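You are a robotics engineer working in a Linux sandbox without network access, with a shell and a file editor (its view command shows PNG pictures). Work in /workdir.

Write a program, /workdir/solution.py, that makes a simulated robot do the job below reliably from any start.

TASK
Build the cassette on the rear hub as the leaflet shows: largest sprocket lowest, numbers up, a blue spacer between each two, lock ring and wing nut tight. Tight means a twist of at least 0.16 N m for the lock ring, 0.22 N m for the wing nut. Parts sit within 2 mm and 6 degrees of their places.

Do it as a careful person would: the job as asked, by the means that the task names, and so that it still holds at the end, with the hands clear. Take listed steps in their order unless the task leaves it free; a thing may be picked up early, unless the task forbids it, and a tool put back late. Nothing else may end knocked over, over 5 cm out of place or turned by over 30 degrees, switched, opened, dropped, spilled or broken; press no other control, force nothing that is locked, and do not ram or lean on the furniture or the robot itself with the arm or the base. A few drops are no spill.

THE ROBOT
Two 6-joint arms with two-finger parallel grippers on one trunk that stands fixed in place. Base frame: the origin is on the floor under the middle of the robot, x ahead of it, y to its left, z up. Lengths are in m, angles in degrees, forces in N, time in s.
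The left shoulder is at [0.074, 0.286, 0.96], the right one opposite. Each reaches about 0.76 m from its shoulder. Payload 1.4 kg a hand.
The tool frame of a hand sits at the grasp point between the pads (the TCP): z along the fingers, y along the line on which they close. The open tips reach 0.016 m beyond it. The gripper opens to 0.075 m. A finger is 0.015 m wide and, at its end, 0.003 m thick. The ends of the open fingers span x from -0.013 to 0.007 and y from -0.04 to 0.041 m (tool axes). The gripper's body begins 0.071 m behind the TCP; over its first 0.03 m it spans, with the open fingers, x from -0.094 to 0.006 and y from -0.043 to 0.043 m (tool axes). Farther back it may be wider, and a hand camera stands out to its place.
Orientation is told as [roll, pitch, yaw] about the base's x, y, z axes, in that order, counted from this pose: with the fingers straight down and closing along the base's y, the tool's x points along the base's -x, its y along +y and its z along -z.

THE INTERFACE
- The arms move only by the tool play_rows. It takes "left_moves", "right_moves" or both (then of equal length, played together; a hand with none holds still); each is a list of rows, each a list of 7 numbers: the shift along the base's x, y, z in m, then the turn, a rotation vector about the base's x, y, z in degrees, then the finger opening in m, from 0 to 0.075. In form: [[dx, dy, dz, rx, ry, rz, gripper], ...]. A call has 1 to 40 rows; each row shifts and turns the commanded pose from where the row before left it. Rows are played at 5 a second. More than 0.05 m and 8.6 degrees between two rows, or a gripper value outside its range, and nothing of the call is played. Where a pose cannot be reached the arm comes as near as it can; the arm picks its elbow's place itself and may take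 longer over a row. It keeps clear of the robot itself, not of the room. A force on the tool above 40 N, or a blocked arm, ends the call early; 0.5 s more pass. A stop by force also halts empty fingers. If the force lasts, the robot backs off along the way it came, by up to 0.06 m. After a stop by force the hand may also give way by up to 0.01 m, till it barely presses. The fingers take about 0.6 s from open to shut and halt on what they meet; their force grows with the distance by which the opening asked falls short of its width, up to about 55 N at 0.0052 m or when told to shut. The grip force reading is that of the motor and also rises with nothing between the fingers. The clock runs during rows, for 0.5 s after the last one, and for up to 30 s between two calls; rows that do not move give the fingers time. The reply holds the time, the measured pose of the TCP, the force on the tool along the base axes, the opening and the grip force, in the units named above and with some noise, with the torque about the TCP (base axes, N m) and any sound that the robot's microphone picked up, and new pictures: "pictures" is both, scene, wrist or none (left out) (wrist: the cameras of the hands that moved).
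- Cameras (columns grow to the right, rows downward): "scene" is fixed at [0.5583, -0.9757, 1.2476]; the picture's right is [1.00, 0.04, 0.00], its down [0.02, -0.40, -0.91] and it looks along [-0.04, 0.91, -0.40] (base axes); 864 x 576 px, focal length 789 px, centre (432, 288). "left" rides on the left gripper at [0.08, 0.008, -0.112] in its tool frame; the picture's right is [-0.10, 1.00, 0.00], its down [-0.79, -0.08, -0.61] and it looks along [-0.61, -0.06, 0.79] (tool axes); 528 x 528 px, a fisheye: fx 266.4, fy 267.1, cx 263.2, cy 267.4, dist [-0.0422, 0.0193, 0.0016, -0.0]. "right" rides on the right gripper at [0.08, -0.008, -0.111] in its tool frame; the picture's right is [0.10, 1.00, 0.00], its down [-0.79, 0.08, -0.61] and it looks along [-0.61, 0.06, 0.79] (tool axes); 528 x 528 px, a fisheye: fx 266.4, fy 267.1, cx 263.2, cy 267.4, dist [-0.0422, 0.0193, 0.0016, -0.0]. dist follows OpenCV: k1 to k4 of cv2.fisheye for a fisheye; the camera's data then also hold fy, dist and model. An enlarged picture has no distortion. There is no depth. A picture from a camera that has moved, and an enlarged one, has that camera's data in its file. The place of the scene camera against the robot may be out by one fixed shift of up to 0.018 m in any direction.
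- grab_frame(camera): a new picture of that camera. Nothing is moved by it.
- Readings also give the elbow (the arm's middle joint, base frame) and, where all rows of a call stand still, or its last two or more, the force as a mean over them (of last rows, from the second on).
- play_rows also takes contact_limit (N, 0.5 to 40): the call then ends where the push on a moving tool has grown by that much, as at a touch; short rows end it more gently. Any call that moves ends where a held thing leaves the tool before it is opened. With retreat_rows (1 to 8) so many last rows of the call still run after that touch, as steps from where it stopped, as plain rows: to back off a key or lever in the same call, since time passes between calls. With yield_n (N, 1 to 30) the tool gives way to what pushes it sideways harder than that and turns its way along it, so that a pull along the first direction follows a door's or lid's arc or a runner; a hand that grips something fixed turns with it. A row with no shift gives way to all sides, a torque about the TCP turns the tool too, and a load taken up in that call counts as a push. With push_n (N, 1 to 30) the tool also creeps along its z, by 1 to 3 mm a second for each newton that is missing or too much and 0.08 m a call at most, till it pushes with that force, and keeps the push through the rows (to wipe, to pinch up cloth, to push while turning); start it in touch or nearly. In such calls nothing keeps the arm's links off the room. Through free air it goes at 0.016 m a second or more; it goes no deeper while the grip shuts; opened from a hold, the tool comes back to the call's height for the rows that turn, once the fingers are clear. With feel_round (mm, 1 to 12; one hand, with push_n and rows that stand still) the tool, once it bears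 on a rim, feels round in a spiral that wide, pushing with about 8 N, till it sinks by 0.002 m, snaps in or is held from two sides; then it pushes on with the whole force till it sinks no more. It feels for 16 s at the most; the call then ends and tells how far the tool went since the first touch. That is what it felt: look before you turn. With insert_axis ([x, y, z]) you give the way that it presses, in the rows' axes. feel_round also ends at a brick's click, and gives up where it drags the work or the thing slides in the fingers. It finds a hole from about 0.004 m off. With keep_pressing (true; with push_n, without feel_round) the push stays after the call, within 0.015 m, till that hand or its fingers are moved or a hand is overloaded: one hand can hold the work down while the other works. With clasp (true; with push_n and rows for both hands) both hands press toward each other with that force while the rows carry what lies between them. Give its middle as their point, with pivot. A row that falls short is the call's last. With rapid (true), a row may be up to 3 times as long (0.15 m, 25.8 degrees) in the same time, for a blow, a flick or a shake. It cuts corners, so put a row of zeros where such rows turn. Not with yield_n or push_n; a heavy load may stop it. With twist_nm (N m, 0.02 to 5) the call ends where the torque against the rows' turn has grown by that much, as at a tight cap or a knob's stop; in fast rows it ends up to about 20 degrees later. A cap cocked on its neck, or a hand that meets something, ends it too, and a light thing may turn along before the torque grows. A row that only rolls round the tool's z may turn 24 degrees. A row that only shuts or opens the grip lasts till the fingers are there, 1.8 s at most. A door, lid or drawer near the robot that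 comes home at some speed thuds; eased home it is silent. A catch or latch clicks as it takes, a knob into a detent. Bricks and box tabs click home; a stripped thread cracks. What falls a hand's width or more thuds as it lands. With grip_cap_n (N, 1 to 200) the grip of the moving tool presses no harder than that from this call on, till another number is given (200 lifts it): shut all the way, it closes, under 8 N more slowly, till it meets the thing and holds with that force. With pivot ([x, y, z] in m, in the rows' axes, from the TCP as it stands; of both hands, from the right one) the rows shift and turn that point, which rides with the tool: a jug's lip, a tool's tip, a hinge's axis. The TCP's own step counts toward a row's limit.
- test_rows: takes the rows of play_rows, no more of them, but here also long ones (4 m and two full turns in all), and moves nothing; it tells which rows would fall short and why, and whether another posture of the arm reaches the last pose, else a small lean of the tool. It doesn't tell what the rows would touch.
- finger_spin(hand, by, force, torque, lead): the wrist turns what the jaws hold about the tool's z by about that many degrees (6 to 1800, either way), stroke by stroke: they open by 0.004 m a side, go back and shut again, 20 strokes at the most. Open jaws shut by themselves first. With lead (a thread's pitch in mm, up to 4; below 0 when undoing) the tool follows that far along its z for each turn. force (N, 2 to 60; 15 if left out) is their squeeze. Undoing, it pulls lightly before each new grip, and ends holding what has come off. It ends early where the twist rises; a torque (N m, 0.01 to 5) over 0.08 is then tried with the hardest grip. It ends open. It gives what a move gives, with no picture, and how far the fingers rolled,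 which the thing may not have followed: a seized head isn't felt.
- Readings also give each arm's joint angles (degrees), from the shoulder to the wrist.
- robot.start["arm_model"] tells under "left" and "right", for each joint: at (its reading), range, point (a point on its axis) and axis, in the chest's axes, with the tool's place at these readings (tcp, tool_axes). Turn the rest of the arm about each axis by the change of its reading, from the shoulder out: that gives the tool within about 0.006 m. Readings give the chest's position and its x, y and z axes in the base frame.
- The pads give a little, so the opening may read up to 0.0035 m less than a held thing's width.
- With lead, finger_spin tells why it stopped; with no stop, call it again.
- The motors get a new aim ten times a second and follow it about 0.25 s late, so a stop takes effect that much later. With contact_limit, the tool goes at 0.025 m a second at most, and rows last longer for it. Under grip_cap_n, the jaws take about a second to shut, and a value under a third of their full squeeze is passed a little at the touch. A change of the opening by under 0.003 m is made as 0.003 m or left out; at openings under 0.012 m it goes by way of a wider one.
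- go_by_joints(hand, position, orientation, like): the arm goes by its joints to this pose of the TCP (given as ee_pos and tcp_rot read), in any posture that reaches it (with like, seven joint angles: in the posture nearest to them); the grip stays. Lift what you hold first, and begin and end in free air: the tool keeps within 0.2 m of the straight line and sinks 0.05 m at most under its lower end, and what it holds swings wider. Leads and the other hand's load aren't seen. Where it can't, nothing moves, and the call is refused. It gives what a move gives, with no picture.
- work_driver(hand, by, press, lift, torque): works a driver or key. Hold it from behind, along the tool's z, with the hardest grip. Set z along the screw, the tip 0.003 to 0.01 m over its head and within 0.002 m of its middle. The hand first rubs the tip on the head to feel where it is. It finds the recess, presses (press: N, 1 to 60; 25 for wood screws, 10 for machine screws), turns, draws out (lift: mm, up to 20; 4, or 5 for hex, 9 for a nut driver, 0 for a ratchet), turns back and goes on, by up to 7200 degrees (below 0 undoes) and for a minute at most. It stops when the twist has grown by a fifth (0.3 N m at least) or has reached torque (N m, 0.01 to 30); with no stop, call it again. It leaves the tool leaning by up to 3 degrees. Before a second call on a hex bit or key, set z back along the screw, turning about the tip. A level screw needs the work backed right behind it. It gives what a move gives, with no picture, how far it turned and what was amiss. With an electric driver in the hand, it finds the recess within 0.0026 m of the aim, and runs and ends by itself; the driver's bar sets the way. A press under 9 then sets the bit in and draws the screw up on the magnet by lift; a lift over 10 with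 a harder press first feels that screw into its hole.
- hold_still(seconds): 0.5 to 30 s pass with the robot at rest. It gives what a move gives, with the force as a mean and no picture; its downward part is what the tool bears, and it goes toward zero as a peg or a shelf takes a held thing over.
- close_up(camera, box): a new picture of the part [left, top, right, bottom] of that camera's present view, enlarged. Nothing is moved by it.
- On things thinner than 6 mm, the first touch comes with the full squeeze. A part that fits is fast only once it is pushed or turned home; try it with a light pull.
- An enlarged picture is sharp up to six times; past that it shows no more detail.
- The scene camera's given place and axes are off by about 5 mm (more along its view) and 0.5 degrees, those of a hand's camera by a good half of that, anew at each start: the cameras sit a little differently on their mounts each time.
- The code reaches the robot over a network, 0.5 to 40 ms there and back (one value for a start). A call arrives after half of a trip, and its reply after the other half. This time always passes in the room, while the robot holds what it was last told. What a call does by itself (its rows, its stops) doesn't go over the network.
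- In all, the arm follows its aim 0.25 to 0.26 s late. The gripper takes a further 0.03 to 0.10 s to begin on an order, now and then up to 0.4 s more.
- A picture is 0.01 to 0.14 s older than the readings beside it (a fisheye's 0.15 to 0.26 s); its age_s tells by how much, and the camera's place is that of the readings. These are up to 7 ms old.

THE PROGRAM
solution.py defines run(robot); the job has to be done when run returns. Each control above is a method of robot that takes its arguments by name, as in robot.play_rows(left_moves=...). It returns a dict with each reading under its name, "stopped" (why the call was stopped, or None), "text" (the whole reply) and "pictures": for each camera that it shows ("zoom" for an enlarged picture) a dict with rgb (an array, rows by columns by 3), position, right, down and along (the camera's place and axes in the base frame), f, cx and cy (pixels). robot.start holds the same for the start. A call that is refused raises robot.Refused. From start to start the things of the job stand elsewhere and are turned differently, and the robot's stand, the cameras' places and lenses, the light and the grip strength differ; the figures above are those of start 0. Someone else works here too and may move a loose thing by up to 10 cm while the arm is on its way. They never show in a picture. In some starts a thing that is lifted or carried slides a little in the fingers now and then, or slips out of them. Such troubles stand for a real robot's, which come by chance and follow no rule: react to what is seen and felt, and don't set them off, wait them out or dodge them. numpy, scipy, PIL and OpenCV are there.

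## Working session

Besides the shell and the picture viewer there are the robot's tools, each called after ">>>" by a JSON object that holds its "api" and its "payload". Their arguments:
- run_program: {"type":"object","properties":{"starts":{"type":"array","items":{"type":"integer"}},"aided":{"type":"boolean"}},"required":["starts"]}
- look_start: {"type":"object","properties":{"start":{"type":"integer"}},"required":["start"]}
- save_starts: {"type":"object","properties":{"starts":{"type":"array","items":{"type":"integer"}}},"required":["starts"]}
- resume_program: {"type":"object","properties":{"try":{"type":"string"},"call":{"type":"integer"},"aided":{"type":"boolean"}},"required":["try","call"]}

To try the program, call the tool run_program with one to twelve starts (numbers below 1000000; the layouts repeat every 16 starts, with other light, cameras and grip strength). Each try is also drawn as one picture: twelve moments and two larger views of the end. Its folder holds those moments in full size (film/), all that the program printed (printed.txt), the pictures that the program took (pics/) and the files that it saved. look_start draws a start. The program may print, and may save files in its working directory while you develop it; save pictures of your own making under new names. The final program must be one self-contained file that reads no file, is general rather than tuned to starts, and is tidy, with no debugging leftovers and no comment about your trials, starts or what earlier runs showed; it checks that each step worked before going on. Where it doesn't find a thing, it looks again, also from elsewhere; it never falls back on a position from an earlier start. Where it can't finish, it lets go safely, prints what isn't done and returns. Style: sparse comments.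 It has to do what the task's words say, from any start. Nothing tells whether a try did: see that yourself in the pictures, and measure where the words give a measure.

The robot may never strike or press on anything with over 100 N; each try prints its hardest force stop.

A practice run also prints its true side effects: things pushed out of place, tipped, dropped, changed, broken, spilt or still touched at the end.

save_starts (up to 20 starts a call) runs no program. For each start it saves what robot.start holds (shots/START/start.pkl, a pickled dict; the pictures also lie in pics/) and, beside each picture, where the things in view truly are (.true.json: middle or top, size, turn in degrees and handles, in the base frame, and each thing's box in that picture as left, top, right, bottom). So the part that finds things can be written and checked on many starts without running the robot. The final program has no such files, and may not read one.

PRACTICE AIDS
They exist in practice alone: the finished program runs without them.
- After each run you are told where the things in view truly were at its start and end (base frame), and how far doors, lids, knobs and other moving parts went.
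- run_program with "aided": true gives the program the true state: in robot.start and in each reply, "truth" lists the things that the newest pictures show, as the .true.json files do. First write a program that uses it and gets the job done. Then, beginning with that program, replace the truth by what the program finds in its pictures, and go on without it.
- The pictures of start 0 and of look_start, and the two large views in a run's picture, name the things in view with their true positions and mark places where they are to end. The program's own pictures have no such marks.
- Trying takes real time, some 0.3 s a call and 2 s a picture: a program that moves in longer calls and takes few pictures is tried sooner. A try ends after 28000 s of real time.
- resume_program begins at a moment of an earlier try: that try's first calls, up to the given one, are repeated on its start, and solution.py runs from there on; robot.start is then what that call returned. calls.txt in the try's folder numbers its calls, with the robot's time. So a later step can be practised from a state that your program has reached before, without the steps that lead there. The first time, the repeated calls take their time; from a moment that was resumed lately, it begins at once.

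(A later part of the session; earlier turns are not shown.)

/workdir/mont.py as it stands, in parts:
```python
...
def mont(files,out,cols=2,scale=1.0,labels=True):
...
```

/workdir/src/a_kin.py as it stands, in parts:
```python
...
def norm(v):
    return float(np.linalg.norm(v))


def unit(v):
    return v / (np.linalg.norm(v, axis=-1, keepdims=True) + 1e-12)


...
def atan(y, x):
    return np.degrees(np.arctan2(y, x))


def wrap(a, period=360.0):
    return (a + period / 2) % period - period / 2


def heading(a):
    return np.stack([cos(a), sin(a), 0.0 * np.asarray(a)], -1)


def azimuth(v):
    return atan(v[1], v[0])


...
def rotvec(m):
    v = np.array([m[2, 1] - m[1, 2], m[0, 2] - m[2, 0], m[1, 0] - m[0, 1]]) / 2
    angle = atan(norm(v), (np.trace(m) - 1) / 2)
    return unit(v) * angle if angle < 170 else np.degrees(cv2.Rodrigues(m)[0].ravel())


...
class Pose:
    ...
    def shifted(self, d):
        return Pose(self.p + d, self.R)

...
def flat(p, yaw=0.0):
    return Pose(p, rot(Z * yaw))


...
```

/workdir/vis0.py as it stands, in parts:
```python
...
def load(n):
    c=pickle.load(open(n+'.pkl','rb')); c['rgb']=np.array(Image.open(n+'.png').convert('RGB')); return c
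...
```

View /workdir/start0/pics/000_scene.png

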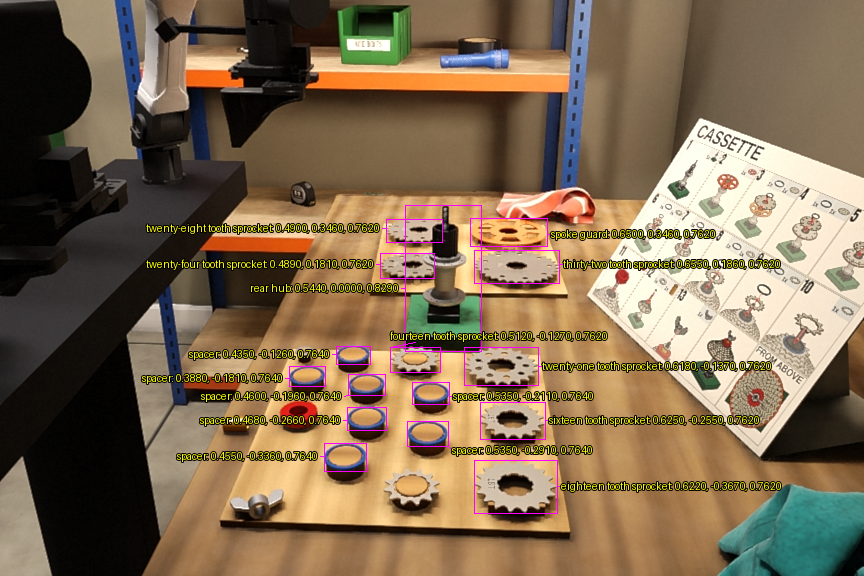

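```bash
cd /workdir && ls runs runs/007_start4 runs/006_start4 runs/006_start4/pics | head -150; cat mont.py vis0.py kin.py cal1.py; cat start0/pics/000_left.json
```

```text
runs:
002_start3
003_start2
004_start2
005_start7
006_start4
006_start8
006_start9
007_start4

runs/006_start4:
calls.txt
film
film.png
left00.pkl
left00.png
left01.pkl
left01.png
left02.pkl
left02.png
left03.pkl
left03.png
left04.pkl
left04.png
left05.pkl
left05.png
left06.pkl
left06.png
left07.pkl
left07.png
left08.pkl
left08.png
left09.pkl
left09.png
left10.pkl
left10.png
left11.pkl
left11.png
left12.pkl
left12.png
left13.pkl
left13.png
pics
printed.txt
right00.pkl
right00.png
right01.pkl
right01.png
right02.pkl
right02.png
right03.pkl
right03.png
right04.pkl
right04.png
right05.pkl
right05.png
right06.pkl
right06.png
right07.pkl
right07.png
right08.pkl
right08.png
right09.pkl
right09.png
right10.pkl
right10.png
right11.pkl
right11.png
right12.pkl
right12.png
right13.pkl
right13.png
solution.py

runs/006_start4/pics:
000_left.json
000_left.png
000_right.json
000_right.png
000_scene.json
000_scene.png
004_right.json
004_right.png
006_right.json
006_right.png
008_right.json
008_right.png
011_right.json
011_right.png
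013_right.json
013_right.png
015_right.json
015_right.png
018_right.json
018_right.png
020_right.json
020_right.png
023_right.json
023_right.png
025_right.json
025_right.png
027_right.json
027_right.png
030_right.json
030_right.png
032_right.json
032_right.png
034_right.json
034_right.png
038_left.json
038_left.png
040_left.json
040_left.png
043_left.json
043_left.png
045_left.json
045_left.png
048_left.json
048_left.png
050_left.json
050_left.png
052_left.json
052_left.png
055_left.json
055_left.png
057_left.json
057_left.png
061_left.json
061_left.png
063_left.json
063_left.png
066_left.json
066_left.png
068_left.json
068_left.png
070_left.json
070_left.png

runs/007_start4:
calls.txt
film
film.png
fing0.pkl
fing0.png
fing0_f.pkl
fing0_f.png
fing40.pkl
fing40.png
fing40_f.pkl
fing40_f.png
import sys
from PIL import Image, ImageDraw
def mont(files,out,cols=2,scale=1.0,labels=True):
    ims=[Image.open(f).convert('RGB') if isinstance(f,str) else Image.fromarray(f) for f in files]
    w=int(max(i.width for i in ims)*scale);h=int(max(i.height for i in ims)*scale)
    rows=(len(ims)+cols-1)//cols
    W=Image.new('RGB',(w*cols,h*rows))
    for k,i in enumerate(ims):
        i=i.resize((int(i.width*scale),int(i.height*scale)),Image.LANCZOS)
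        if labels and isinstance(files[k],str): ImageDraw.Draw(i).text((3,3),files[k].split('/')[-1],fill=(255,255,0))
        W.paste(i,((k%cols)*w,(k//cols)*h))
    W.save(out)
if __name__=='__main__':
    mont(sys.argv[4:],sys.argv[1],int(sys.argv[2]),float(sys.argv[3]))
import numpy as np, pickle, cv2
from PIL import Image
from lib0 import proj
def load(n):
    c=pickle.load(open(n+'.pkl','rb')); c['rgb']=np.array(Image.open(n+'.png').convert('RGB')); return c
def ray(c,u):
    u=np.asarray(u,float)
    x=(u[...,0]-c['cx'])/c['f']; y=(u[...,1]-c['cy'])/c.get('fy',c['f'])
    if c.get('model')=='fisheye':
        td=np.hypot(x,y); t=td.copy(); k=c['dist']
        for _ in range(8): t=td/(1+k[0]*t**2+k[1]*t**4+k[2]*t**6+k[3]*t**8)
        s=np.sin(t)/(td+1e-12); x,y,z=x*s,y*s,np.cos(t)
    else: z=np.ones_like(x)
    d=x[...,None]*c['right']+y[...,None]*c['down']+z[...,None]*c['along']
    return d/np.linalg.norm(d,axis=-1,keepdims=True)
def onz(c,u,z):
    d=ray(c,u); return c['position']+d*((z-c['position'][2])/d[...,2])[...,None]
def rect(c,P,half,res):
    n=int(half/res); g=np.arange(-n,n+1)*res
    X,Y=np.meshgrid(g,-g); W=np.stack([X+P[0],Y+P[1],np.full_like(X,P[2])],-1)
    u=proj(c,W).astype(np.float32)
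    return cv2.remap(c['rgb'],u[...,0],u[...,1],cv2.INTER_CUBIC)
def gam(im,g=0.5): return (255*(im/255.)**g).astype(np.uint8)
import numpy as np, pickle, json
from scipy.spatial.transform import Rotation as Rot
from lib0 import rpy,to_rpy,R0
class Kin:
    def __init__(s,start,h):
        m=start['arm_model'][h]; idx=[0,1,3,4,5,6]
        s.at=np.array(m['at'])[idx]; s.rng=np.array(m['range'])[idx]
        C=np.array(start['chest axes']).T; c=np.array(start['chest position'])
        s.pt=np.array(m['point'])[idx]@C.T+c; s.ax=np.array(m['axis'])[idx]@C.T
        s.ax/=np.linalg.norm(s.ax,axis=1)[:,None]
        s.tcp=C@np.array(m['tcp'])+c; s.R=Rot.from_matrix(C@np.array(m['tool_axes']).T).as_matrix()
    def fk(s,q,full=False):
        R=np.eye(3);t=np.zeros(3);P=[];A=[]
        for i in range(6):
            P.append(R@s.pt[i]+t);A.append(R@s.ax[i])
            Ri=Rot.from_rotvec(s.ax[i]*np.radians(q[i]-s.at[i])).as_matrix()
            t=t+R@(s.pt[i]-Ri@s.pt[i]);R=R@Ri
        if full: return R@s.tcp+t,R@s.R,np.array(P),np.array(A)
        return R@s.tcp+t,R@s.R
    def ik(s,p,R,q0=None,margin=2):
        q=np.array(s.at if q0 is None else q0,float)
        for it in range(100):
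            pc,Rc,P,A=s.fk(q,True)
            e=np.r_[p-pc,0.2*Rot.from_matrix(R@Rc.T).as_rotvec()]
            if np.linalg.norm(e)<2e-5: break
            J=np.r_[np.cross(A,pc-P).T,0.2*A.T]
            dq=np.degrees(np.linalg.solve(J.T@J+1e-4*np.eye(6),J.T@e))
            dq*=min(1,15/np.abs(dq).max())
            q=np.clip(q+dq,s.rng[:,0]+margin,s.rng[:,1]-margin)
        return q,np.linalg.norm(e)
def truth(i):
    T={}
    for c in ['scene','left','right']:
        for t in json.load(open(f'shots/{i}/pics/000_{c}.true.json'))['things']:
            T[(t['name'],tuple(t['centre']))]=t
    return list(T.values())
def start(i): return pickle.load(open(f'shots/{i}/start.pkl','rb'))
from cal0 import *
for st in (4,8,9):
  T=truth(st); S=start(st)
  for h in ('right','left'):
    K=Kin(S,h); D=[]
    for f in sorted(glob.glob(f'runs/006_start{st}/{h}*.pkl')):
        c=load(f[:-4]); x=np.zeros(6)
        for it in range(3):
            o=centres(moved(c,x),T)
            if len(o)<1: break
            P=np.array([a for a,b in o]);U=np.array([b for a,b in o])
            r=least_squares(lambda x:np.r_[(proj(moved(c,x),P)-U).ravel(),x[:3]*100,x[3:]*15],x,loss='soft_l1'); x=r.x
        if len(o)>=2:
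            q=np.delete(c['read'][h+'_joint angles'],2); p,R,PP,A=K.fk(q,True)
            D.append((c,P,U,PP,A,R))
    def cam(d,x):
        c,P,U,PP,A,R=d
        w=(A*x[:6,None]).sum(0); dp=(np.cross(A,c['position']-PP)*x[:6,None]).sum(0)
        c=moved(c,np.r_[dp+R@x[6:9],w+R@x[9:12]]); c['f']*=1+x[12];c['fy']*=1+x[12]; return c
    def res(x): return np.concatenate([(proj(cam(d,x),d[1])-d[2]).ravel() for d in D]+[x[:6]/0.03,x[6:9]/0.003,x[9:12]/0.006,x[12:]/0.003])
    r=least_squares(res,np.zeros(13),loss='soft_l1'); x=r.x
    print(st,h,len(D),'dq',np.degrees(x[:6]),'cam',x[6:9]*1000,np.degrees(x[9:12]),'f %.4f'%x[12],'rms %.2f'%np.sqrt(np.mean(r.fun[:-13]**2)))
    E=[]
    for d in D:
        if len(d[1])<6: continue
        c=cam(d,x); y=least_squares(lambda y:np.r_[(proj(moved(c,y),d[1])-d[2]).ravel(),y[:3]*30,y[3:]*8],np.zeros(6)).x
        E.append(np.r_[y[:3]*1000,np.degrees(y[3:])])
    if E: print('   left over',np.std(E,0))
    print('   fk-read',np.round([np.linalg.norm(K.fk(np.delete(d[0]['read'][h+'_joint angles'],2))[0]-d[0]['read'][h+'_ee_pos'])*1000 for d in D],1))
{"position": [0.1885, 0.0502, 1.1183], "right": [0.1006, 0.9949, -0.0046], "down": [0.784, -0.0765, 0.6161], "along": [0.6126, -0.0655, -0.7877], "f": 266.4, "cx": 263.2, "cy": 267.4, "fy": 267.1, "dist": [-0.0422, 0.0193, 0.0016, -0.0], "model": "fisheye", "age_s": 0.205}
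```

```bash
cd /workdir && ls runs/007_start4 | tr '\n' ' '; python3 mont.py pics/m1.png 3 1.0 runs/006_start4/right0{0,3,6}.png runs/006_start4/left0{0,3,6}.png
```

```text
calls.txt film film.png fing0.pkl fing0.png fing0_f.pkl fing0_f.png fing40.pkl fing40.png fing40_f.pkl fing40_f.png fing75.pkl fing75.png fing75_f.pkl fing75_f.png guard.pkl guard.png guard_f.pkl guard_f.png hub_side.pkl hub_side.png hub_side_f.pkl hub_side_f.png lock.pkl lock.png lock_f.pkl lock_f.png lock_side.pkl lock_side.png lock_side_f.pkl lock_side_f.png pics printed.txt s12.pkl s12.png s12_f.pkl s12_f.png s14.pkl s14.png s14_f.pkl s14_f.png s16.pkl s16.png s16_f.pkl s16_f.png s18.pkl s18.png s18_f.pkl s18_f.png s21.pkl s21.png s21_f.pkl s21_f.png s24.pkl s24.png s24_f.pkl s24_f.png s28.pkl s28.png s28_f.pkl s28_f.png s32.pkl s32.png s32_f.pkl s32_f.png sc.pkl sc.png sc_fing0.pkl sc_fing0.png sc_fing1.pkl sc_fing1.png sc_hub.pkl sc_hub.png sleeve.pkl sleeve.png sleeve_f.pkl sleeve_f.png sleeve_side.pkl sleeve_side.png sleeve_side_f.pkl sleeve_side_f.png solution.py sp.pkl sp.png sp_f.pkl sp_f.png washer.pkl washer.png washer_f.pkl washer_f.png washer_side.pkl washer_side.png washer_side_f.pkl washer_side_f.png wing.pkl wing.png wing_f.pkl wing_f.png wing_side.pkl wing_side.png wing_side_f.pkl wing_side_f.png 
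```

View /workdir/pics/m1.png

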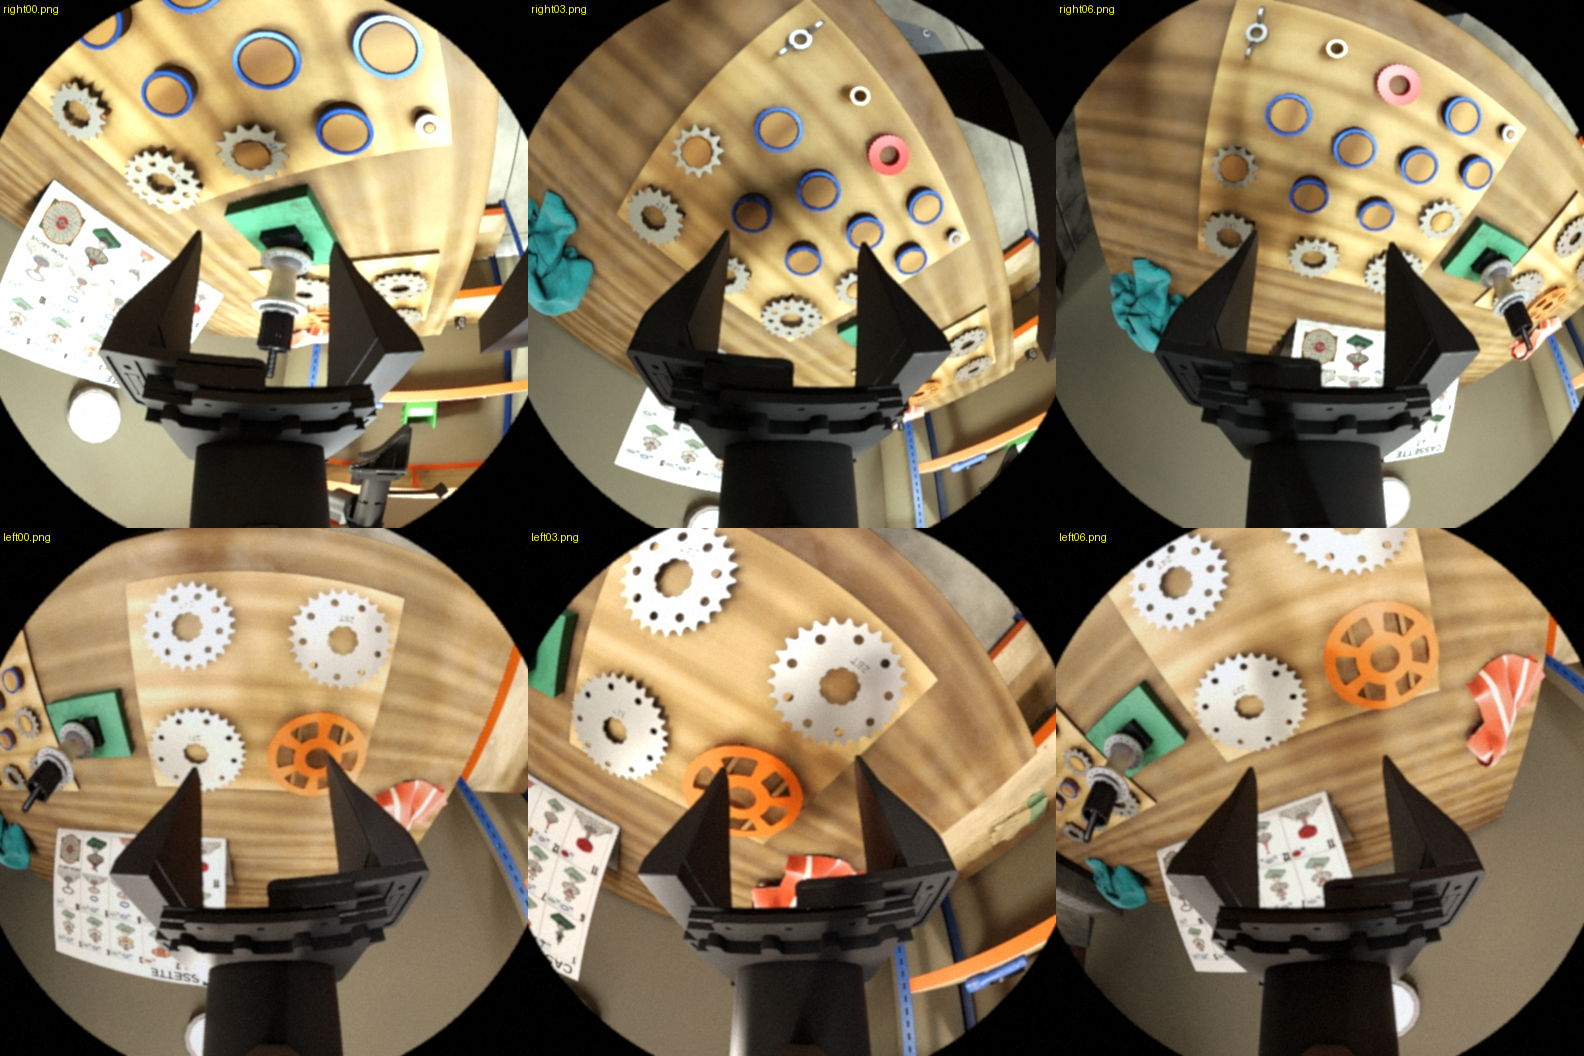

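```bash
cd /workdir && cd runs/007_start4 && python3 ../../mont.py ../../pics/m1.png 4 0.75 s32.png s16.png s12.png sp.png guard.png lock_side.png wing_side.png hub_side.png fing75.png fing40.png fing0.png fing40_f.png
```

```text
(no output)
```

View /workdir/pics/m1.png

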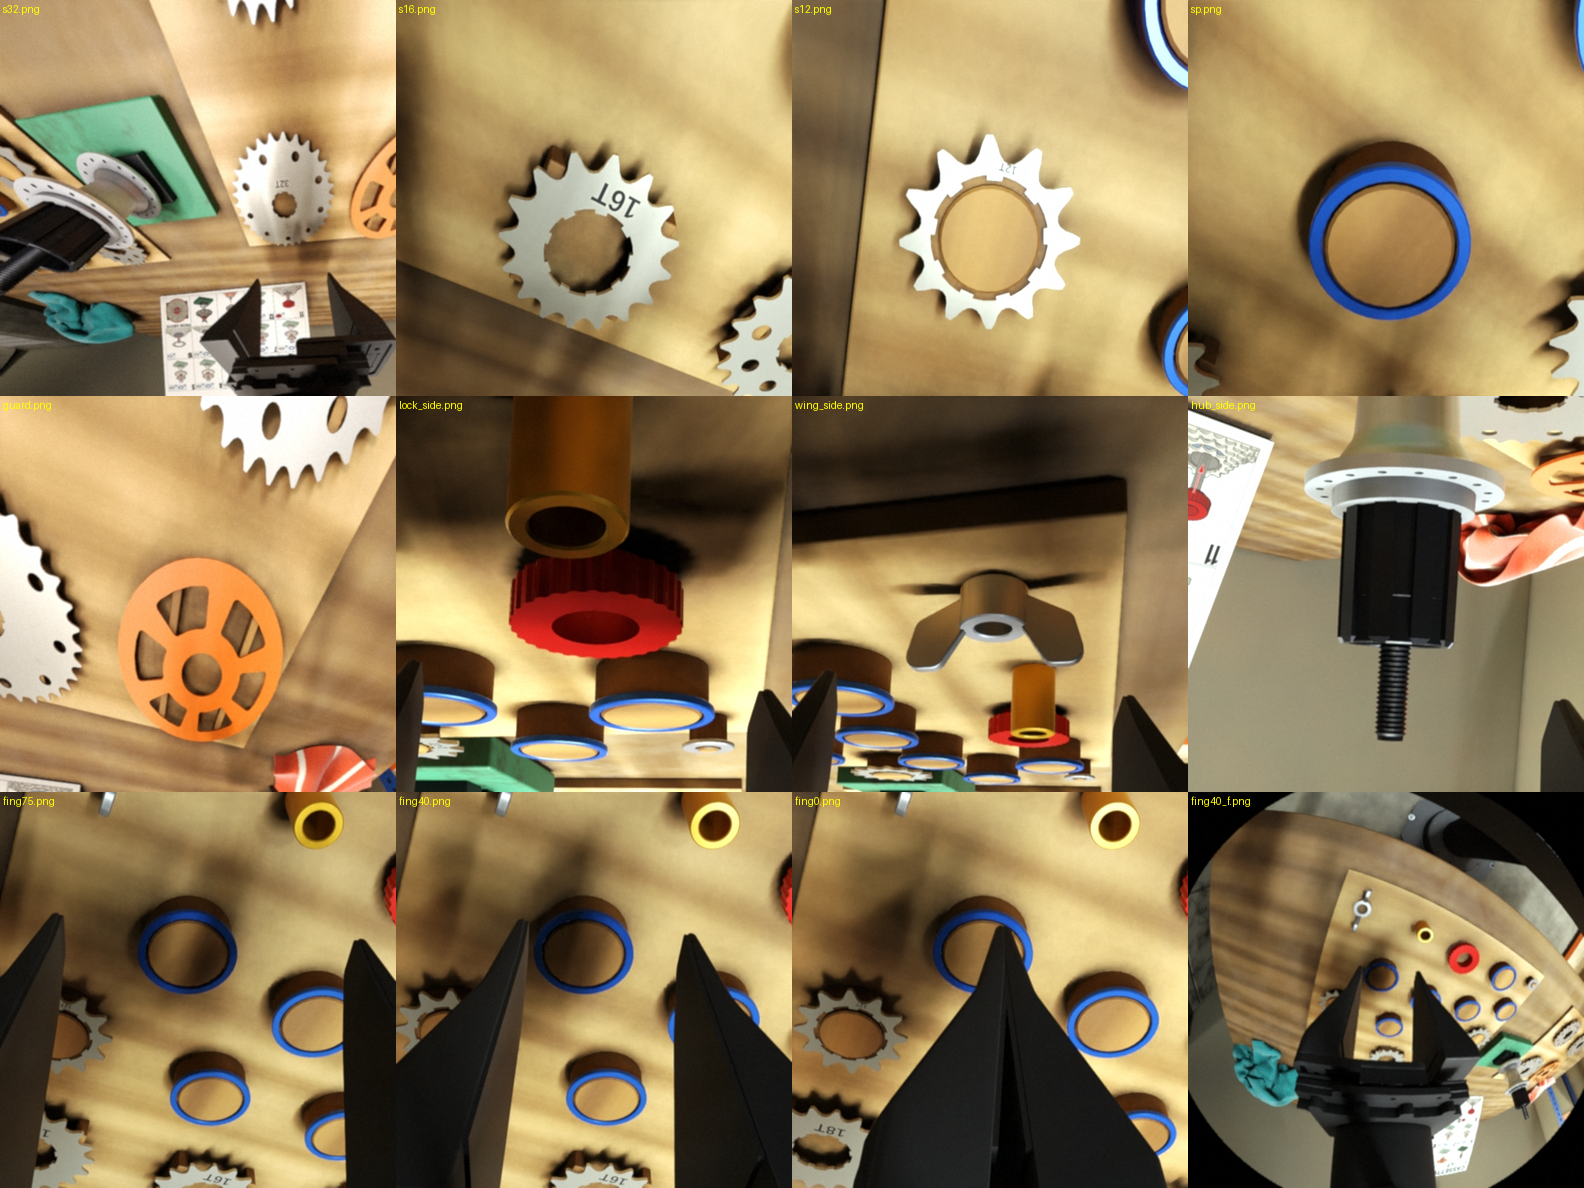

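```bash
cd /workdir && df -h . | tail -1; du -sh runs; cat > src/b_vision.py <<'EOF'


# ---------------------------------------------------------------- pictures

class View:
    """A picture and the pose of its camera."""

    def __init__(self, picture, pose):
        self.rgb, self.pose = picture["rgb"], pose
        self.focal = np.array([picture["f"], picture.get("fy", picture["f"])])
        self.centre = np.array([picture["cx"], picture["cy"]])
        self.dist = picture["dist"] if picture.get("model") == "fisheye" else None

    def project(self, points):
        d = self.pose.inv @ points
        if self.dist is None:
            scale = 1 / np.maximum(d[..., 2], MM)
        else:
            r = np.hypot(d[..., 0], d[..., 1]) + 1e-12
            t = np.arctan2(r, d[..., 2])
            scale = t * np.polyval([*self.dist[::-1], 1], t * t) / r
        return d[..., :2] * scale[..., None] * self.focal + self.centre

    def shows(self, px, margin=2):
        size = np.array(self.rgb.shape[1::-1])
        return ((px > margin) & (px < size - 1 - margin)).all(-1)

    def pixel_size(self, point):
        across = unit(np.cross(point - self.pose.p, self.pose.R[:, 1]))
        return MM / norm(self.project(point + MM * across) - self.project(point))


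def camera_pose(picture):
    axes = np.array([picture["right"], picture["down"], picture["along"]], float).T
    u, _, vt = np.linalg.svd(axes)
    return Pose(picture["position"], u @ vt)


def sample(image, px):
    px = px.astype(np.float32)
    return cv2.remap(image, px[..., 0], px[..., 1], cv2.INTER_LINEAR, borderMode=cv2.BORDER_REPLICATE)


# ---------------------------------------------------------------- shapes

ANGLES = np.arange(0, 360, 0.25)


class Outline:
    """A closed curve, given by its radius (mm) at each of ANGLES."""

    def __init__(self, radius, step=1.0):
        self.radius = (radius + 0 * ANGLES) * MM
        curve = heading(ANGLES) * self.radius[:, None]
        curve = np.vstack([curve, curve[:1]])
        run = np.r_[0, np.linalg.norm(np.diff(curve, axis=0), axis=1).cumsum()]
        at = np.linspace(0, run[-1], int(run[-1] / (step * MM)), endpoint=False)
        before, self.points, after = (
            np.stack([np.interp(at + d, run, c, period=run[-1]) for c in curve.T], -1)
            for d in (-0.4 * MM, 0, 0.4 * MM))
        self.out = unit(np.cross(after - before, Z))
        smooth = np.linalg.norm(after - before, axis=1) > 0.75 * MM
        self.points, self.out = self.points[smooth], self.out[smooth]

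    def beyond(self, points):
        """How far the points lie outside, radially."""
        k = np.rint(atan(points[..., 1], points[..., 0]) * 4).astype(int) % len(ANGLES)
        return np.hypot(points[..., 0], points[..., 1]) - self.radius[k]


class Prism:
    """A body round the z axis between two heights (mm), perhaps with a bore and holes."""

    def __init__(self, low, high, rim, bore=None, holes=(), step=1.0, levels=(0, 1)):
        self.low, self.high, self.levels = low * MM, high * MM, levels
        self.rim = Outline(rim, step)
        self.bore = None if bore is None else Outline(bore, min(step, 0.7))
        self.holes = [(np.array(at) * MM, Outline(r, step)) for at, r in holes]

    def hides(self, points, eye):
        ray = eye - points
        rise = np.where(abs(ray[:, 2]) < 1e-9, 1e-9, ray[:, 2])
        t = np.sort([(self.low + 0.1 * MM - points[:, 2]) / rise, (self.high - 0.1 * MM - points[:, 2]) / rise], 0)
        run = (ray[:, :2] ** 2).sum(1) + 1e-12
        middle, half = -(points[:, :2] * ray[:, :2]).sum(1) / run, self.rim.radius.max() / np.sqrt(run)
        first = np.maximum.reduce([t[0], middle - half, 0 * run])
        last = np.minimum.reduce([t[1], middle + half, 1 + 0 * run])
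        way = points + np.linspace(first, last, 13)[..., None] * ray
        solid = self.rim.beyond(way) < -0.1 * MM
        if self.bore is not None:
            solid &= self.bore.beyond(way) > 0.1 * MM
        for at, hole in self.holes:
            solid &= hole.beyond(way - at) > 0.1 * MM
        return solid.any(0) & (first < last)

    def edges(self, eye):
        """Edge points, their directions, and the way out of the body where it ends there."""
        curves = [(self.rim.points, self.rim.out)] + [(at + h.points, -h.out) for at, h in self.holes]
        if self.bore is not None:
            curves.append((self.bore.points, -self.bore.out))
        points, out = (np.vstack(c) for c in zip(*curves))
        along, facing = np.cross(Z, out), ((eye - points) * out).sum(1) > 0
        found = []
        for level in self.levels:
            z, up = (self.low, self.high)[level], 2 * level - 1
            face = (eye[2] - z) * up > 0
            keep = facing | face
            way = np.where((facing != face)[:, None], unit(out + up * Z), 0)
            found.append(np.hstack([points + z * Z, along, way])[keep])
        if self.high - self.low > 4 * MM:
            rim = heading(ANGLES) * self.rim.radius[:, None]
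            side = wrap(atan(eye[1] - rim[:, 1], eye[0] - rim[:, 0]) - azimuth(eye))
            heights = np.arange(self.low + MM, self.high - 0.9 * MM, 0.7 * MM)[:, None]
            for k in (side.argmin(), side.argmax()):
                found.append(np.r_[rim[k], Z, unit(rim[k])] + heights * np.r_[Z, np.zeros(6)])
        return np.vstack(found)


class Shape:
    """Bodies that belong together, with the turns about z that leave them alike."""

    def __init__(self, bodies, period=0.0, hidden=()):
        self.bodies, self.period, self.solids = bodies, period, [*bodies, *hidden]

    def hides(self, points, eye):
        return np.any([body.hides(points, eye) for body in self.solids], 0)

    def edges(self, view, pose, others=()):
        """What the view should show: points in the shape's frame, pixels, normals, which are outline."""
        eye = pose.inv @ view.pose.p
        e = np.vstack([body.edges(eye) for body in self.bodies])
        e = e[view.shows(view.project(pose @ e[:, :3]))]
        e = e[~self.hides(e[:, :3], eye)]
        for shape, at in others:
            e = e[~shape.hides(at.inv @ pose @ e[:, :3], at.inv @ view.pose.p)]
        px = view.project(pose @ e[:, :3])
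        along, out = (view.project(pose @ (e[:, :3] + 0.1 * MM * e[:, k:k + 3])) - px for k in (3, 6))
        normal = unit(along[:, ::-1] * [1, -1])
        side = (normal * out).sum(1)
        return e[:, :3], px, normal * np.where(side < 0, -1, 1)[:, None], abs(side) > 1e-9


# ---------------------------------------------------------------- fitting shapes to pictures

def grain(rgb, shrink):
    """Edge direction as a doubled angle, of length near 1 where there is a clear edge."""
    image = cv2.resize(np.sqrt(rgb.astype(np.float32)) * 16, None, fx=shrink, fy=shrink,
                       interpolation=cv2.INTER_AREA if shrink < 1 else cv2.INTER_CUBIC)
    gx, gy = (cv2.Sobel(image, -1, k, 1 - k) / 8 for k in (1, 0))
    field = np.dstack([(gx * gx - gy * gy).sum(2), (2 * gx * gy).sum(2)])
    return field / ((gx * gx + gy * gy).sum(2, keepdims=True) + 60)


def correlate(field, px, normal):
    """How well the edges match the field for each shift; also the shift of element [0, 0]."""
    low = np.floor(px.min(0)).astype(int)
    at = np.rint(px - low).astype(int)
    template = np.zeros((*(at.max(0) + 1)[::-1], 2), np.float32)
    doubled = np.stack([normal[:, 0] ** 2 - normal[:, 1] ** 2, 2 * normal[:, 0] * normal[:, 1]], -1)
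    np.add.at(template, (at[:, 1], at[:, 0]), doubled / len(px))
    return cv2.matchTemplate(field, template, cv2.TM_CCORR), -low


def search(view, shape, guesses, radius, others=()):
    """Slides each guess across the view; gives them where they match best, the best first."""
    size = view.pixel_size(guesses[0].p)
    shrink = min(1.0, size / (0.45 * MM))
    reach = int(radius / size * shrink) + 2
    field = cv2.GaussianBlur(grain(view.rgb, shrink), (0, 0), 0.8)
    field = np.pad(field, ((reach + 2, reach + 2),) * 2 + ((0, 0),))
    found = []
    for guess in guesses:
        _, px, normal, _ = shape.edges(view, guess, others)
        if len(px) < 20:
            continue
        px = (px + 0.5) * shrink - 0.5
        low, high = np.floor(px.min(0)).astype(int) + 2, np.rint(px.max(0)).astype(int) + 2 * reach + 3
        score, _ = correlate(field[low[1]:high[1], low[0]:high[0]], px, normal)
        _, best, _, at = cv2.minMaxLoc(score)
        across = np.linalg.svd([guess.p - view.pose.p])[2][1:] * MM
        gain = view.project(guess.p + across) - view.project(guess.p)
        found.append((best, guess.shifted(np.linalg.solve(gain.T, (np.array(at) - reach) / shrink) @ across)))
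    return [guess for _, guess in sorted(found, key=lambda f: -f[0])]


def edge_peaks(image, px, normal, span):
    """Along each normal: the offsets of the edges met, and their strength."""
    steps = np.arange(-span - 1, span + 1.1, 0.5)
    line = px[:, None] + steps[:, None] * normal[:, None]
    along = normal[:, None, ::-1] * [1, -1]
    across = sample(image, line + 0.5 * normal[:, None]) - sample(image, line - 0.5 * normal[:, None])
    slant = sample(image, line + 0.5 * along) - sample(image, line - 0.5 * along)
    s = np.linalg.norm(across, axis=2)
    before, here, after = s[:, :-2], s[:, 1:-1], s[:, 2:]
    peak = (here > before) & (here >= after) & (np.linalg.norm(slant, axis=2)[:, 1:-1] < 0.5 * here)
    offset = steps[1:-1] + 0.25 * (before - after) / np.minimum(before + after - 2 * here, -1e-6)
    return np.where(peak, offset, 0), np.where(peak, here ** 2 / (here ** 2 + 40), 0)


class Fit:
    """The pose at which a shape's edges meet those in the views.

    loose: how far the guess may be out, in m along and in degrees about its own axes.
    score: the share of the edges that were found. doubt: the covariance of the position.
    """

    def __init__(self, views, shape, guess, loose, others=(), spans=(8, 5, 3, 2, 2), start=None):
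        self.pose, self.score, self.doubt = start or guess, 0.0, np.eye(3)
        self.images = [cv2.GaussianBlur(v.rgb.astype(np.float32), (0, 0), 0.8) for v in views]
        self.guess, self.prior, self.swell = guess, np.diag(1 / np.r_[loose, 0.5] ** 2), 0.0
        for span in spans:
            edges = [shape.edges(view, self.pose, others) for view in views]
            if min(len(e[0]) for e in edges) < 12:
                self.score = 0.0
                return
            peaks = [edge_peaks(image, e[1], e[2], span) for image, e in zip(self.images, edges)]
            offset, strength = (np.vstack(p) for p in zip(*peaks))
            outline = np.hstack([e[3] for e in edges])
            for width in (0.6 * span, 0.45 * span, 0.35 * span):
                self.step(views, edges, offset, strength, outline, width)

    def step(self, views, edges, offset, strength, outline, width):
        def shown(pose):
            return np.hstack([((v.project(pose @ p) - px) * n).sum(1) for v, (p, px, n, _) in zip(views, edges)])

        def moved(x):
            return self.pose @ Pose(x[:3], rot(x[3:6]))

        now, nudge = shown(self.pose), np.r_[[0.01 * MM] * 3, [0.02] * 3]
        slope = np.stack([(shown(moved(d)) - now) / d.sum() for d in np.diag(nudge)] + [outline], -1)
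        miss = offset - (now + self.swell * outline)[:, None]
        weight = strength / (1 + (miss / width) ** 2) ** 2
        rows, best = np.arange(len(now)), weight.argmax(1)
        miss, weight = miss[rows, best], weight[rows, best] * np.where(outline, 1.0, 0.4)
        close = (abs(miss) < 1.0) * np.minimum(1, 3 * strength[rows, best])
        self.score = float(np.average(close, weights=np.where(outline, 1.0, 0.4)))
        off = self.guess.inv @ self.pose
        weighted = slope.T * weight / (2 * width ** 2)
        info = weighted @ slope + self.prior
        x = np.linalg.solve(info, weighted @ miss - self.prior @ np.r_[off.p, rotvec(off.R), self.swell])
        self.doubt = self.pose.R @ np.linalg.inv(info)[:3, :3] @ self.pose.R.T
        self.pose, self.swell, self.miss, self.weight = moved(x), self.swell + x[6], miss, weight
EOF
cat > dev.py <<'EOF'
"""offline helpers"""
import os,glob,json,pickle,sys,time
import numpy as np, cv2
from PIL import Image
_src=''.join(open(f).read() for f in sorted(glob.glob('/workdir/src/[a-x]_*.py')))
exec(compile(_src,'solution_src','exec'))
from mont import mont
np.set_printoptions(precision=2,suppress=True,linewidth=170)
def loadpic(n):
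    n=n.replace('.png','')
    c=pickle.load(open(n+'.pkl','rb')) if os.path.exists(n+'.pkl') else json.load(open(n+'.json'))
    c['rgb']=np.array(Image.open(n+'.png').convert('RGB')); return c
def loadview(n):
    c=loadpic(n); return View(c,camera_pose(c))
def overlay(view,items,k=2,gamma=1.0,crop=None):
    im=(255*(view.rgb/255.)**gamma).astype(np.uint8)
    im=cv2.resize(im,None,fx=k,fy=k,interpolation=cv2.INTER_CUBIC); al=[]
    for it in items:
        shape,pose=it[:2]; others=it[2] if len(it)>2 else ()
        _,px,n,o=shape.edges(view,pose,others); al.append(px)
        for p,oo in zip(px,o):
            cv2.circle(im,tuple(int(round(x*16)) for x in (p+0.5)*k-0.5),12,(255,0,0) if oo else (0,200,0),-1,cv2.LINE_AA,4)
    if crop and len(np.vstack(al)):
        px=np.vstack(al)*k; c=(px.max(0)+px.min(0))/2; h=np.ptp(px,axis=0).max()*0.58+6
        M=np.array([[crop/2/h,0,crop/2-c[0]*crop/2/h],[0,crop/2/h,crop/2-c[1]*crop/2/h]])
        im=cv2.warpAffine(im,M,(crop,crop),flags=cv2.INTER_AREA)
    return im
def truth(i):
    T={}
    for c in ['scene','left','right']:
        for t in json.load(open(f'/workdir/shots/{i}/pics/000_{c}.true.json'))['things']:
            T[(t['name'],tuple(t['centre']))]=t
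    return list(T.values())
EOF
python3 - <<'EOF'
import sys; sys.path.insert(0,'/workdir')
from dev import *
for t in truth(4): print(t)
EOF
```

```text
/dev/vda        252G  1.7G   80G   2% /
187M	runs
{'name': 'rear hub', 'centre': [0.44, 0.15, 0.829], 'size': [0.13, 0.1, 0.178], 'yaw': -90.0, 'tilt': 0, 'foot_top_z': [0.74, 0.918], 'box': [349, 238, 428, 353]}
{'name': 'spoke guard', 'centre': [0.491, 0.475, 0.762], 'size': [0.137, 0.137, 0.002], 'yaw': -92.0, 'tilt': 0, 'foot_top_z': [0.761, 0.763], 'box': [465, 270, 508, 314]}
{'name': 'thirty-two tooth sprocket', 'centre': [0.487, 0.315, 0.762], 'size': [0.13, 0.132, 0.002], 'yaw': -92.0, 'tilt': 0, 'foot_top_z': [0.761, 0.763], 'box': [418, 266, 468, 315]}
{'name': 'spacer', 'centre': [0.435, -0.061, 0.764], 'size': [0.041, 0.041, 0.003], 'yaw': -90.0, 'tilt': 0, 'foot_top_z': [0.763, 0.766], 'box': [254, 253, 280, 275]}
{'name': 'twenty-eight tooth sprocket', 'centre': [0.332, 0.484, 0.762], 'size': [0.115, 0.116, 0.002], 'yaw': -92.0, 'tilt': 0, 'foot_top_z': [0.761, 0.763], 'box': [499, 206, 538, 261]}
{'name': 'spacer', 'centre': [0.435, -0.141, 0.764], 'size': [0.041, 0.041, 0.003], 'yaw': -90.0, 'tilt': 0, 'foot_top_z': [0.763, 0.766], 'box': [204, 250, 229, 273]}
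{'name': 'twenty-four tooth sprocket', 'centre': [0.321, 0.319, 0.762], 'size': [0.099, 0.101, 0.002], 'yaw': -92.0, 'tilt': 0, 'foot_top_z': [0.761, 0.763], 'box': [454, 192, 500, 249]}
{'name': 'spacer', 'centre': [0.335, 0.024, 0.764], 'size': [0.041, 0.041, 0.003], 'yaw': -90.0, 'tilt': 0, 'foot_top_z': [0.763, 0.766], 'box': [316, 195, 348, 224]}
{'name': 'twenty-one tooth sprocket', 'centre': [0.518, 0.013, 0.762], 'size': [0.087, 0.089, 0.002], 'yaw': -90.0, 'tilt': 0, 'foot_top_z': [0.761, 0.763], 'box': [280, 283, 329, 320]}
{'name': 'spacer', 'centre': [0.36, -0.046, 0.764], 'size': [0.041, 0.041, 0.003], 'yaw': -90.0, 'tilt': 0, 'foot_top_z': [0.763, 0.766], 'box': [266, 209, 296, 236]}
{'name': 'eighteen tooth sprocket', 'centre': [0.522, -0.217, 0.762], 'size': [0.076, 0.077, 0.002], 'yaw': -90.0, 'tilt': 0, 'foot_top_z': [0.761, 0.763]}
{'name': 'spacer', 'centre': [0.368, -0.116, 0.764], 'size': [0.041, 0.041, 0.003], 'yaw': -90.0, 'tilt': 0, 'foot_top_z': [0.763, 0.766], 'box': [216, 211, 246, 239]}
{'name': 'sixteen tooth sprocket', 'centre': [0.525, -0.105, 0.762], 'size': [0.068, 0.069, 0.002], 'yaw': -90.0, 'tilt': 0, 'foot_top_z': [0.761, 0.763], 'box': [219, 288, 258, 316]}
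{'name': 'spacer', 'centre': [0.355, -0.186, 0.764], 'size': [0.041, 0.041, 0.003], 'yaw': -90.0, 'tilt': 0, 'foot_top_z': [0.763, 0.766], 'box': [168, 203, 198, 230]}
{'name': 'fourteen tooth sprocket', 'centre': [0.412, 0.023, 0.762], 'size': [0.06, 0.061, 0.002], 'yaw': -90.0, 'tilt': 0, 'foot_top_z': [0.761, 0.763], 'box': [301, 236, 333, 270]}
{'name': 'spacer', 'centre': [0.288, -0.031, 0.764], 'size': [0.041, 0.041, 0.003], 'yaw': -90.0, 'tilt': 0, 'foot_top_z': [0.763, 0.766], 'box': [281, 159, 314, 191]}
```

```bash
cd /workdir && cat > src/c_parts.py <<'EOF'


# ---------------------------------------------------------------- the parts

TOOTH = (0, 0.08, 0.16, 0.24, 0.32, 0.42, 0.5), (-4.0, -3.85, -3.4, -2.4, -0.7, 1.9, 1.9)
HOLES = {32: 51.0, 28: 43.5, 24: 35.5, 21: 30.6}


def notched(count, width, radius, notch):
    """Radii of a circle with evenly spread notches, the first on the x axis."""
    return np.where(abs(radius * sin(wrap(ANGLES, 360 / count))) < width / 2, notch, radius)


def sprocket(teeth):
    pitch = 360 / teeth
    rim = 6.35 / sin(pitch / 2) + np.interp(abs(wrap(ANGLES, pitch)) / pitch, *TOOTH)
    holes = [(HOLES[teeth] * heading(a), 4.25) for a in range(10, 360, 40) if teeth in HOLES]
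    return Shape([Prism(0, 2, rim, notched(9, 4.4, 17.6, 16.3), holes)], 40)
EOF
cat > t3.py <<'EOF'
from dev import *
T={32:(.487,.315),28:(.332,.484),24:(.321,.319),21:(.518,.013),18:(.522,-.217),16:(.525,-.105),14:(.412,.023),12:(.424,-.226)}
ims=[];F={}
for n,xy in T.items():
    t0=time.time()
    v=loadview(f'runs/007_start4/s{n}'); sh=sprocket(n); y0=-92 if n>21 else -90
    g=search(v,sh,[flat([*xy,.761],y0+d) for d in np.arange(-6,6.1,1.5)],0.02)[0]
    f=Fit([v],sh,g,[.01]*3+[3,3,3]); F[n]=f.pose
    print(n,f.pose.p*1000,'yaw %.2f tilt %.2f score %.2f swell %.2f'%(f.pose.yaw,f.pose.tilt,f.score,f.swell),np.sqrt(np.diag(f.doubt))*1000,'px %.2f'%(v.pixel_size(g.p)*1000),'%.2fs'%(time.time()-t0))
    ims.append(overlay(v,[(sh,f.pose)],3,crop=520))
pickle.dump({n:(p.p,p.R) for n,p in F.items()},open('pics/F.pkl','wb'))
mont(ims,'pics/m1.png',4,0.76)
EOF
python3 t3.py
```

```text
32 [487.78 309.06 757.85] yaw -89.69 tilt 1.03 score 0.86 swell 0.07 [0.1  0.06 0.25] px 1.02 0.23s
28 [331.03 481.65 759.5 ] yaw -89.32 tilt 1.06 score 0.95 swell 0.05 [0.03 0.03 0.14] px 0.47 0.24s
24 [319.46 314.39 758.21] yaw -89.58 tilt 1.04 score 0.94 swell 0.06 [0.03 0.02 0.16] px 0.39 0.19s
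21 [518.1   15.3  764.24] yaw -86.88 tilt 0.73 score 0.62 swell 0.17 [0.09 0.08 0.18] px 0.36 0.18s
18 [ 524.23 -218.17  762.98] yaw -87.14 tilt 0.99 score 0.81 swell 0.22 [0.12 0.04 0.2 ] px 0.32 0.11s
16 [ 527.28 -104.16  763.6 ] yaw -86.97 tilt 0.86 score 0.81 swell 0.28 [0.11 0.06 0.21] px 0.30 0.11s
14 [413.32  25.46 764.86] yaw -86.90 tilt 0.52 score 0.75 swell 0.33 [0.09 0.1  0.2 ] px 0.25 0.10s
12 [ 425.53 -224.97  763.58] yaw -86.95 tilt 0.80 score 0.75 swell 0.12 [0.05 0.03 0.23] px 0.23 0.09s
```

View /workdir/pics/m1.png

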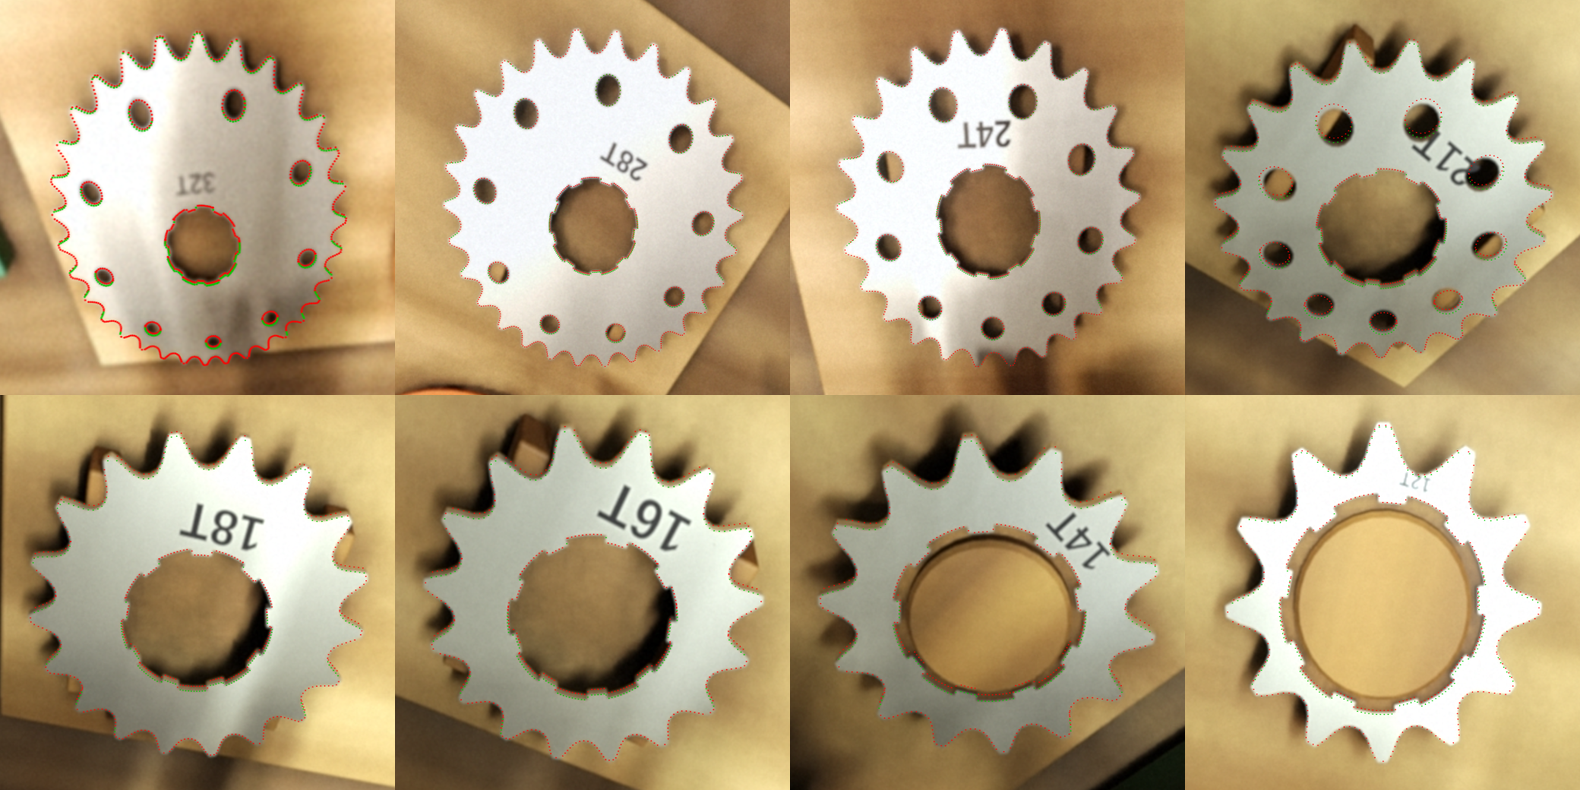

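```bash
cd /workdir && cat > t4.py <<'EOF'
from dev import *
import dev
F=pickle.load(open('pics/F.pkl','rb'))
def resid(v,sh,pose,span=4):
    P,px,n,o=sh.edges(v,pose)
    im=cv2.GaussianBlur(v.rgb.astype(np.float32),(0,0),0.8)
    off,st=edge_peaks(im,px,n,span)
    w=st/(1+(off/3)**2)**2; b=w.argmax(1); r=np.arange(len(P))
    rad=unit(P*[1,1,0]); g=((v.project(pose@(P+MM*rad))-px)*n).sum(1)
    return P*1000,off[r,b],g,o&(st[r,b]>0.5)
for n,(p,R) in F.items():
    v=loadview(f'runs/007_start4/s{n}'); sh=sprocket(n)
    f=Fit([v],sh,Pose(p,R),[.01]*3+[3,3,3],spans=(3,2,2))
    P,m,g,ok=resid(v,sh,f.pose); m=m-f.swell
    r=np.hypot(P[:,0],P[:,1]); a=atan(P[:,1],P[:,0]); Rp=6.35/sin(180/n)
    def est(s): 
        s=s&ok; return (m[s]*g[s]).sum()/((g[s]**2).sum()+1e-9) if s.sum()>2 else np.nan
    ph=abs(wrap(a,360/n))*n/360
    print(n,'sc %.2f sw %.2f'%(f.score,f.swell),'rim',np.array([est((r>Rp-4.3)&(abs(ph-c)<0.025)) for c in np.arange(0.025,0.5,0.05)]),'bore %.2f tab %.2f hole %.2f'%(est((r>17.55)&(r<17.7)),est(r<16.35),est((r>20)&(r<Rp-4.3))), 'holeR %.2f'%(-np.mean(m[ok&(r>20)&(r<Rp-4.3)])*v.pixel_size(p)*1000 if n>20 else 0))
EOF
python3 t4.py 2>&1
```

```text
32 sc 0.86 sw 0.07 rim [ 0.04  0.02  0.03 -0.08 -0.19 -0.32 -0.47 -0.39 -0.13  0.35] bore -0.32 tab 0.03 hole 0.41 holeR -0.19
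28 sc 0.96 sw 0.05 rim [ 0.02  0.03  0.02  0.05  0.01 -0.07  0.   -0.04 -0.01  0.19] bore -0.11 tab -0.10 hole 0.04 holeR 0.10
24 sc 0.94 sw 0.06 rim [ 0.05  0.07  0.02  0.05  0.   -0.13 -0.02 -0.08  0.11  0.26] bore -0.08 tab -0.09 hole -0.05 holeR 0.08
21 sc 0.62 sw 0.18 rim [ 0.   -0.08 -0.07 -0.17 -0.29 -0.55 -0.53 -0.38 -0.05  0.11] bore 0.03 tab -0.03 hole -0.86 holeR 0.10
18 sc 0.79 sw 0.24 rim [-0.03  0.02 -0.06 -0.1  -0.25 -0.47 -0.38 -0.36 -0.12  0.13] bore 0.05 tab 0.02 hole nan holeR 0.00
16 sc 0.81 sw 0.27 rim [-0.05 -0.04 -0.01 -0.17 -0.14 -0.3  -0.48 -0.44 -0.26  0.15] bore 0.03 tab 0.06 hole nan holeR 0.00
14 sc 0.75 sw 0.33 rim [ 0.07  0.05 -0.06  0.01 -0.17 -0.39 -0.33 -0.38 -0.19  0.14] bore 0.05 tab -0.03 hole nan holeR 0.00
12 sc 0.74 sw 0.13 rim [ 0.06  0.1   0.03  0.06  0.01 -0.14 -0.02 -0.05 -0.07  0.37] bore 0.07 tab 0.03 hole nan holeR 0.00
```

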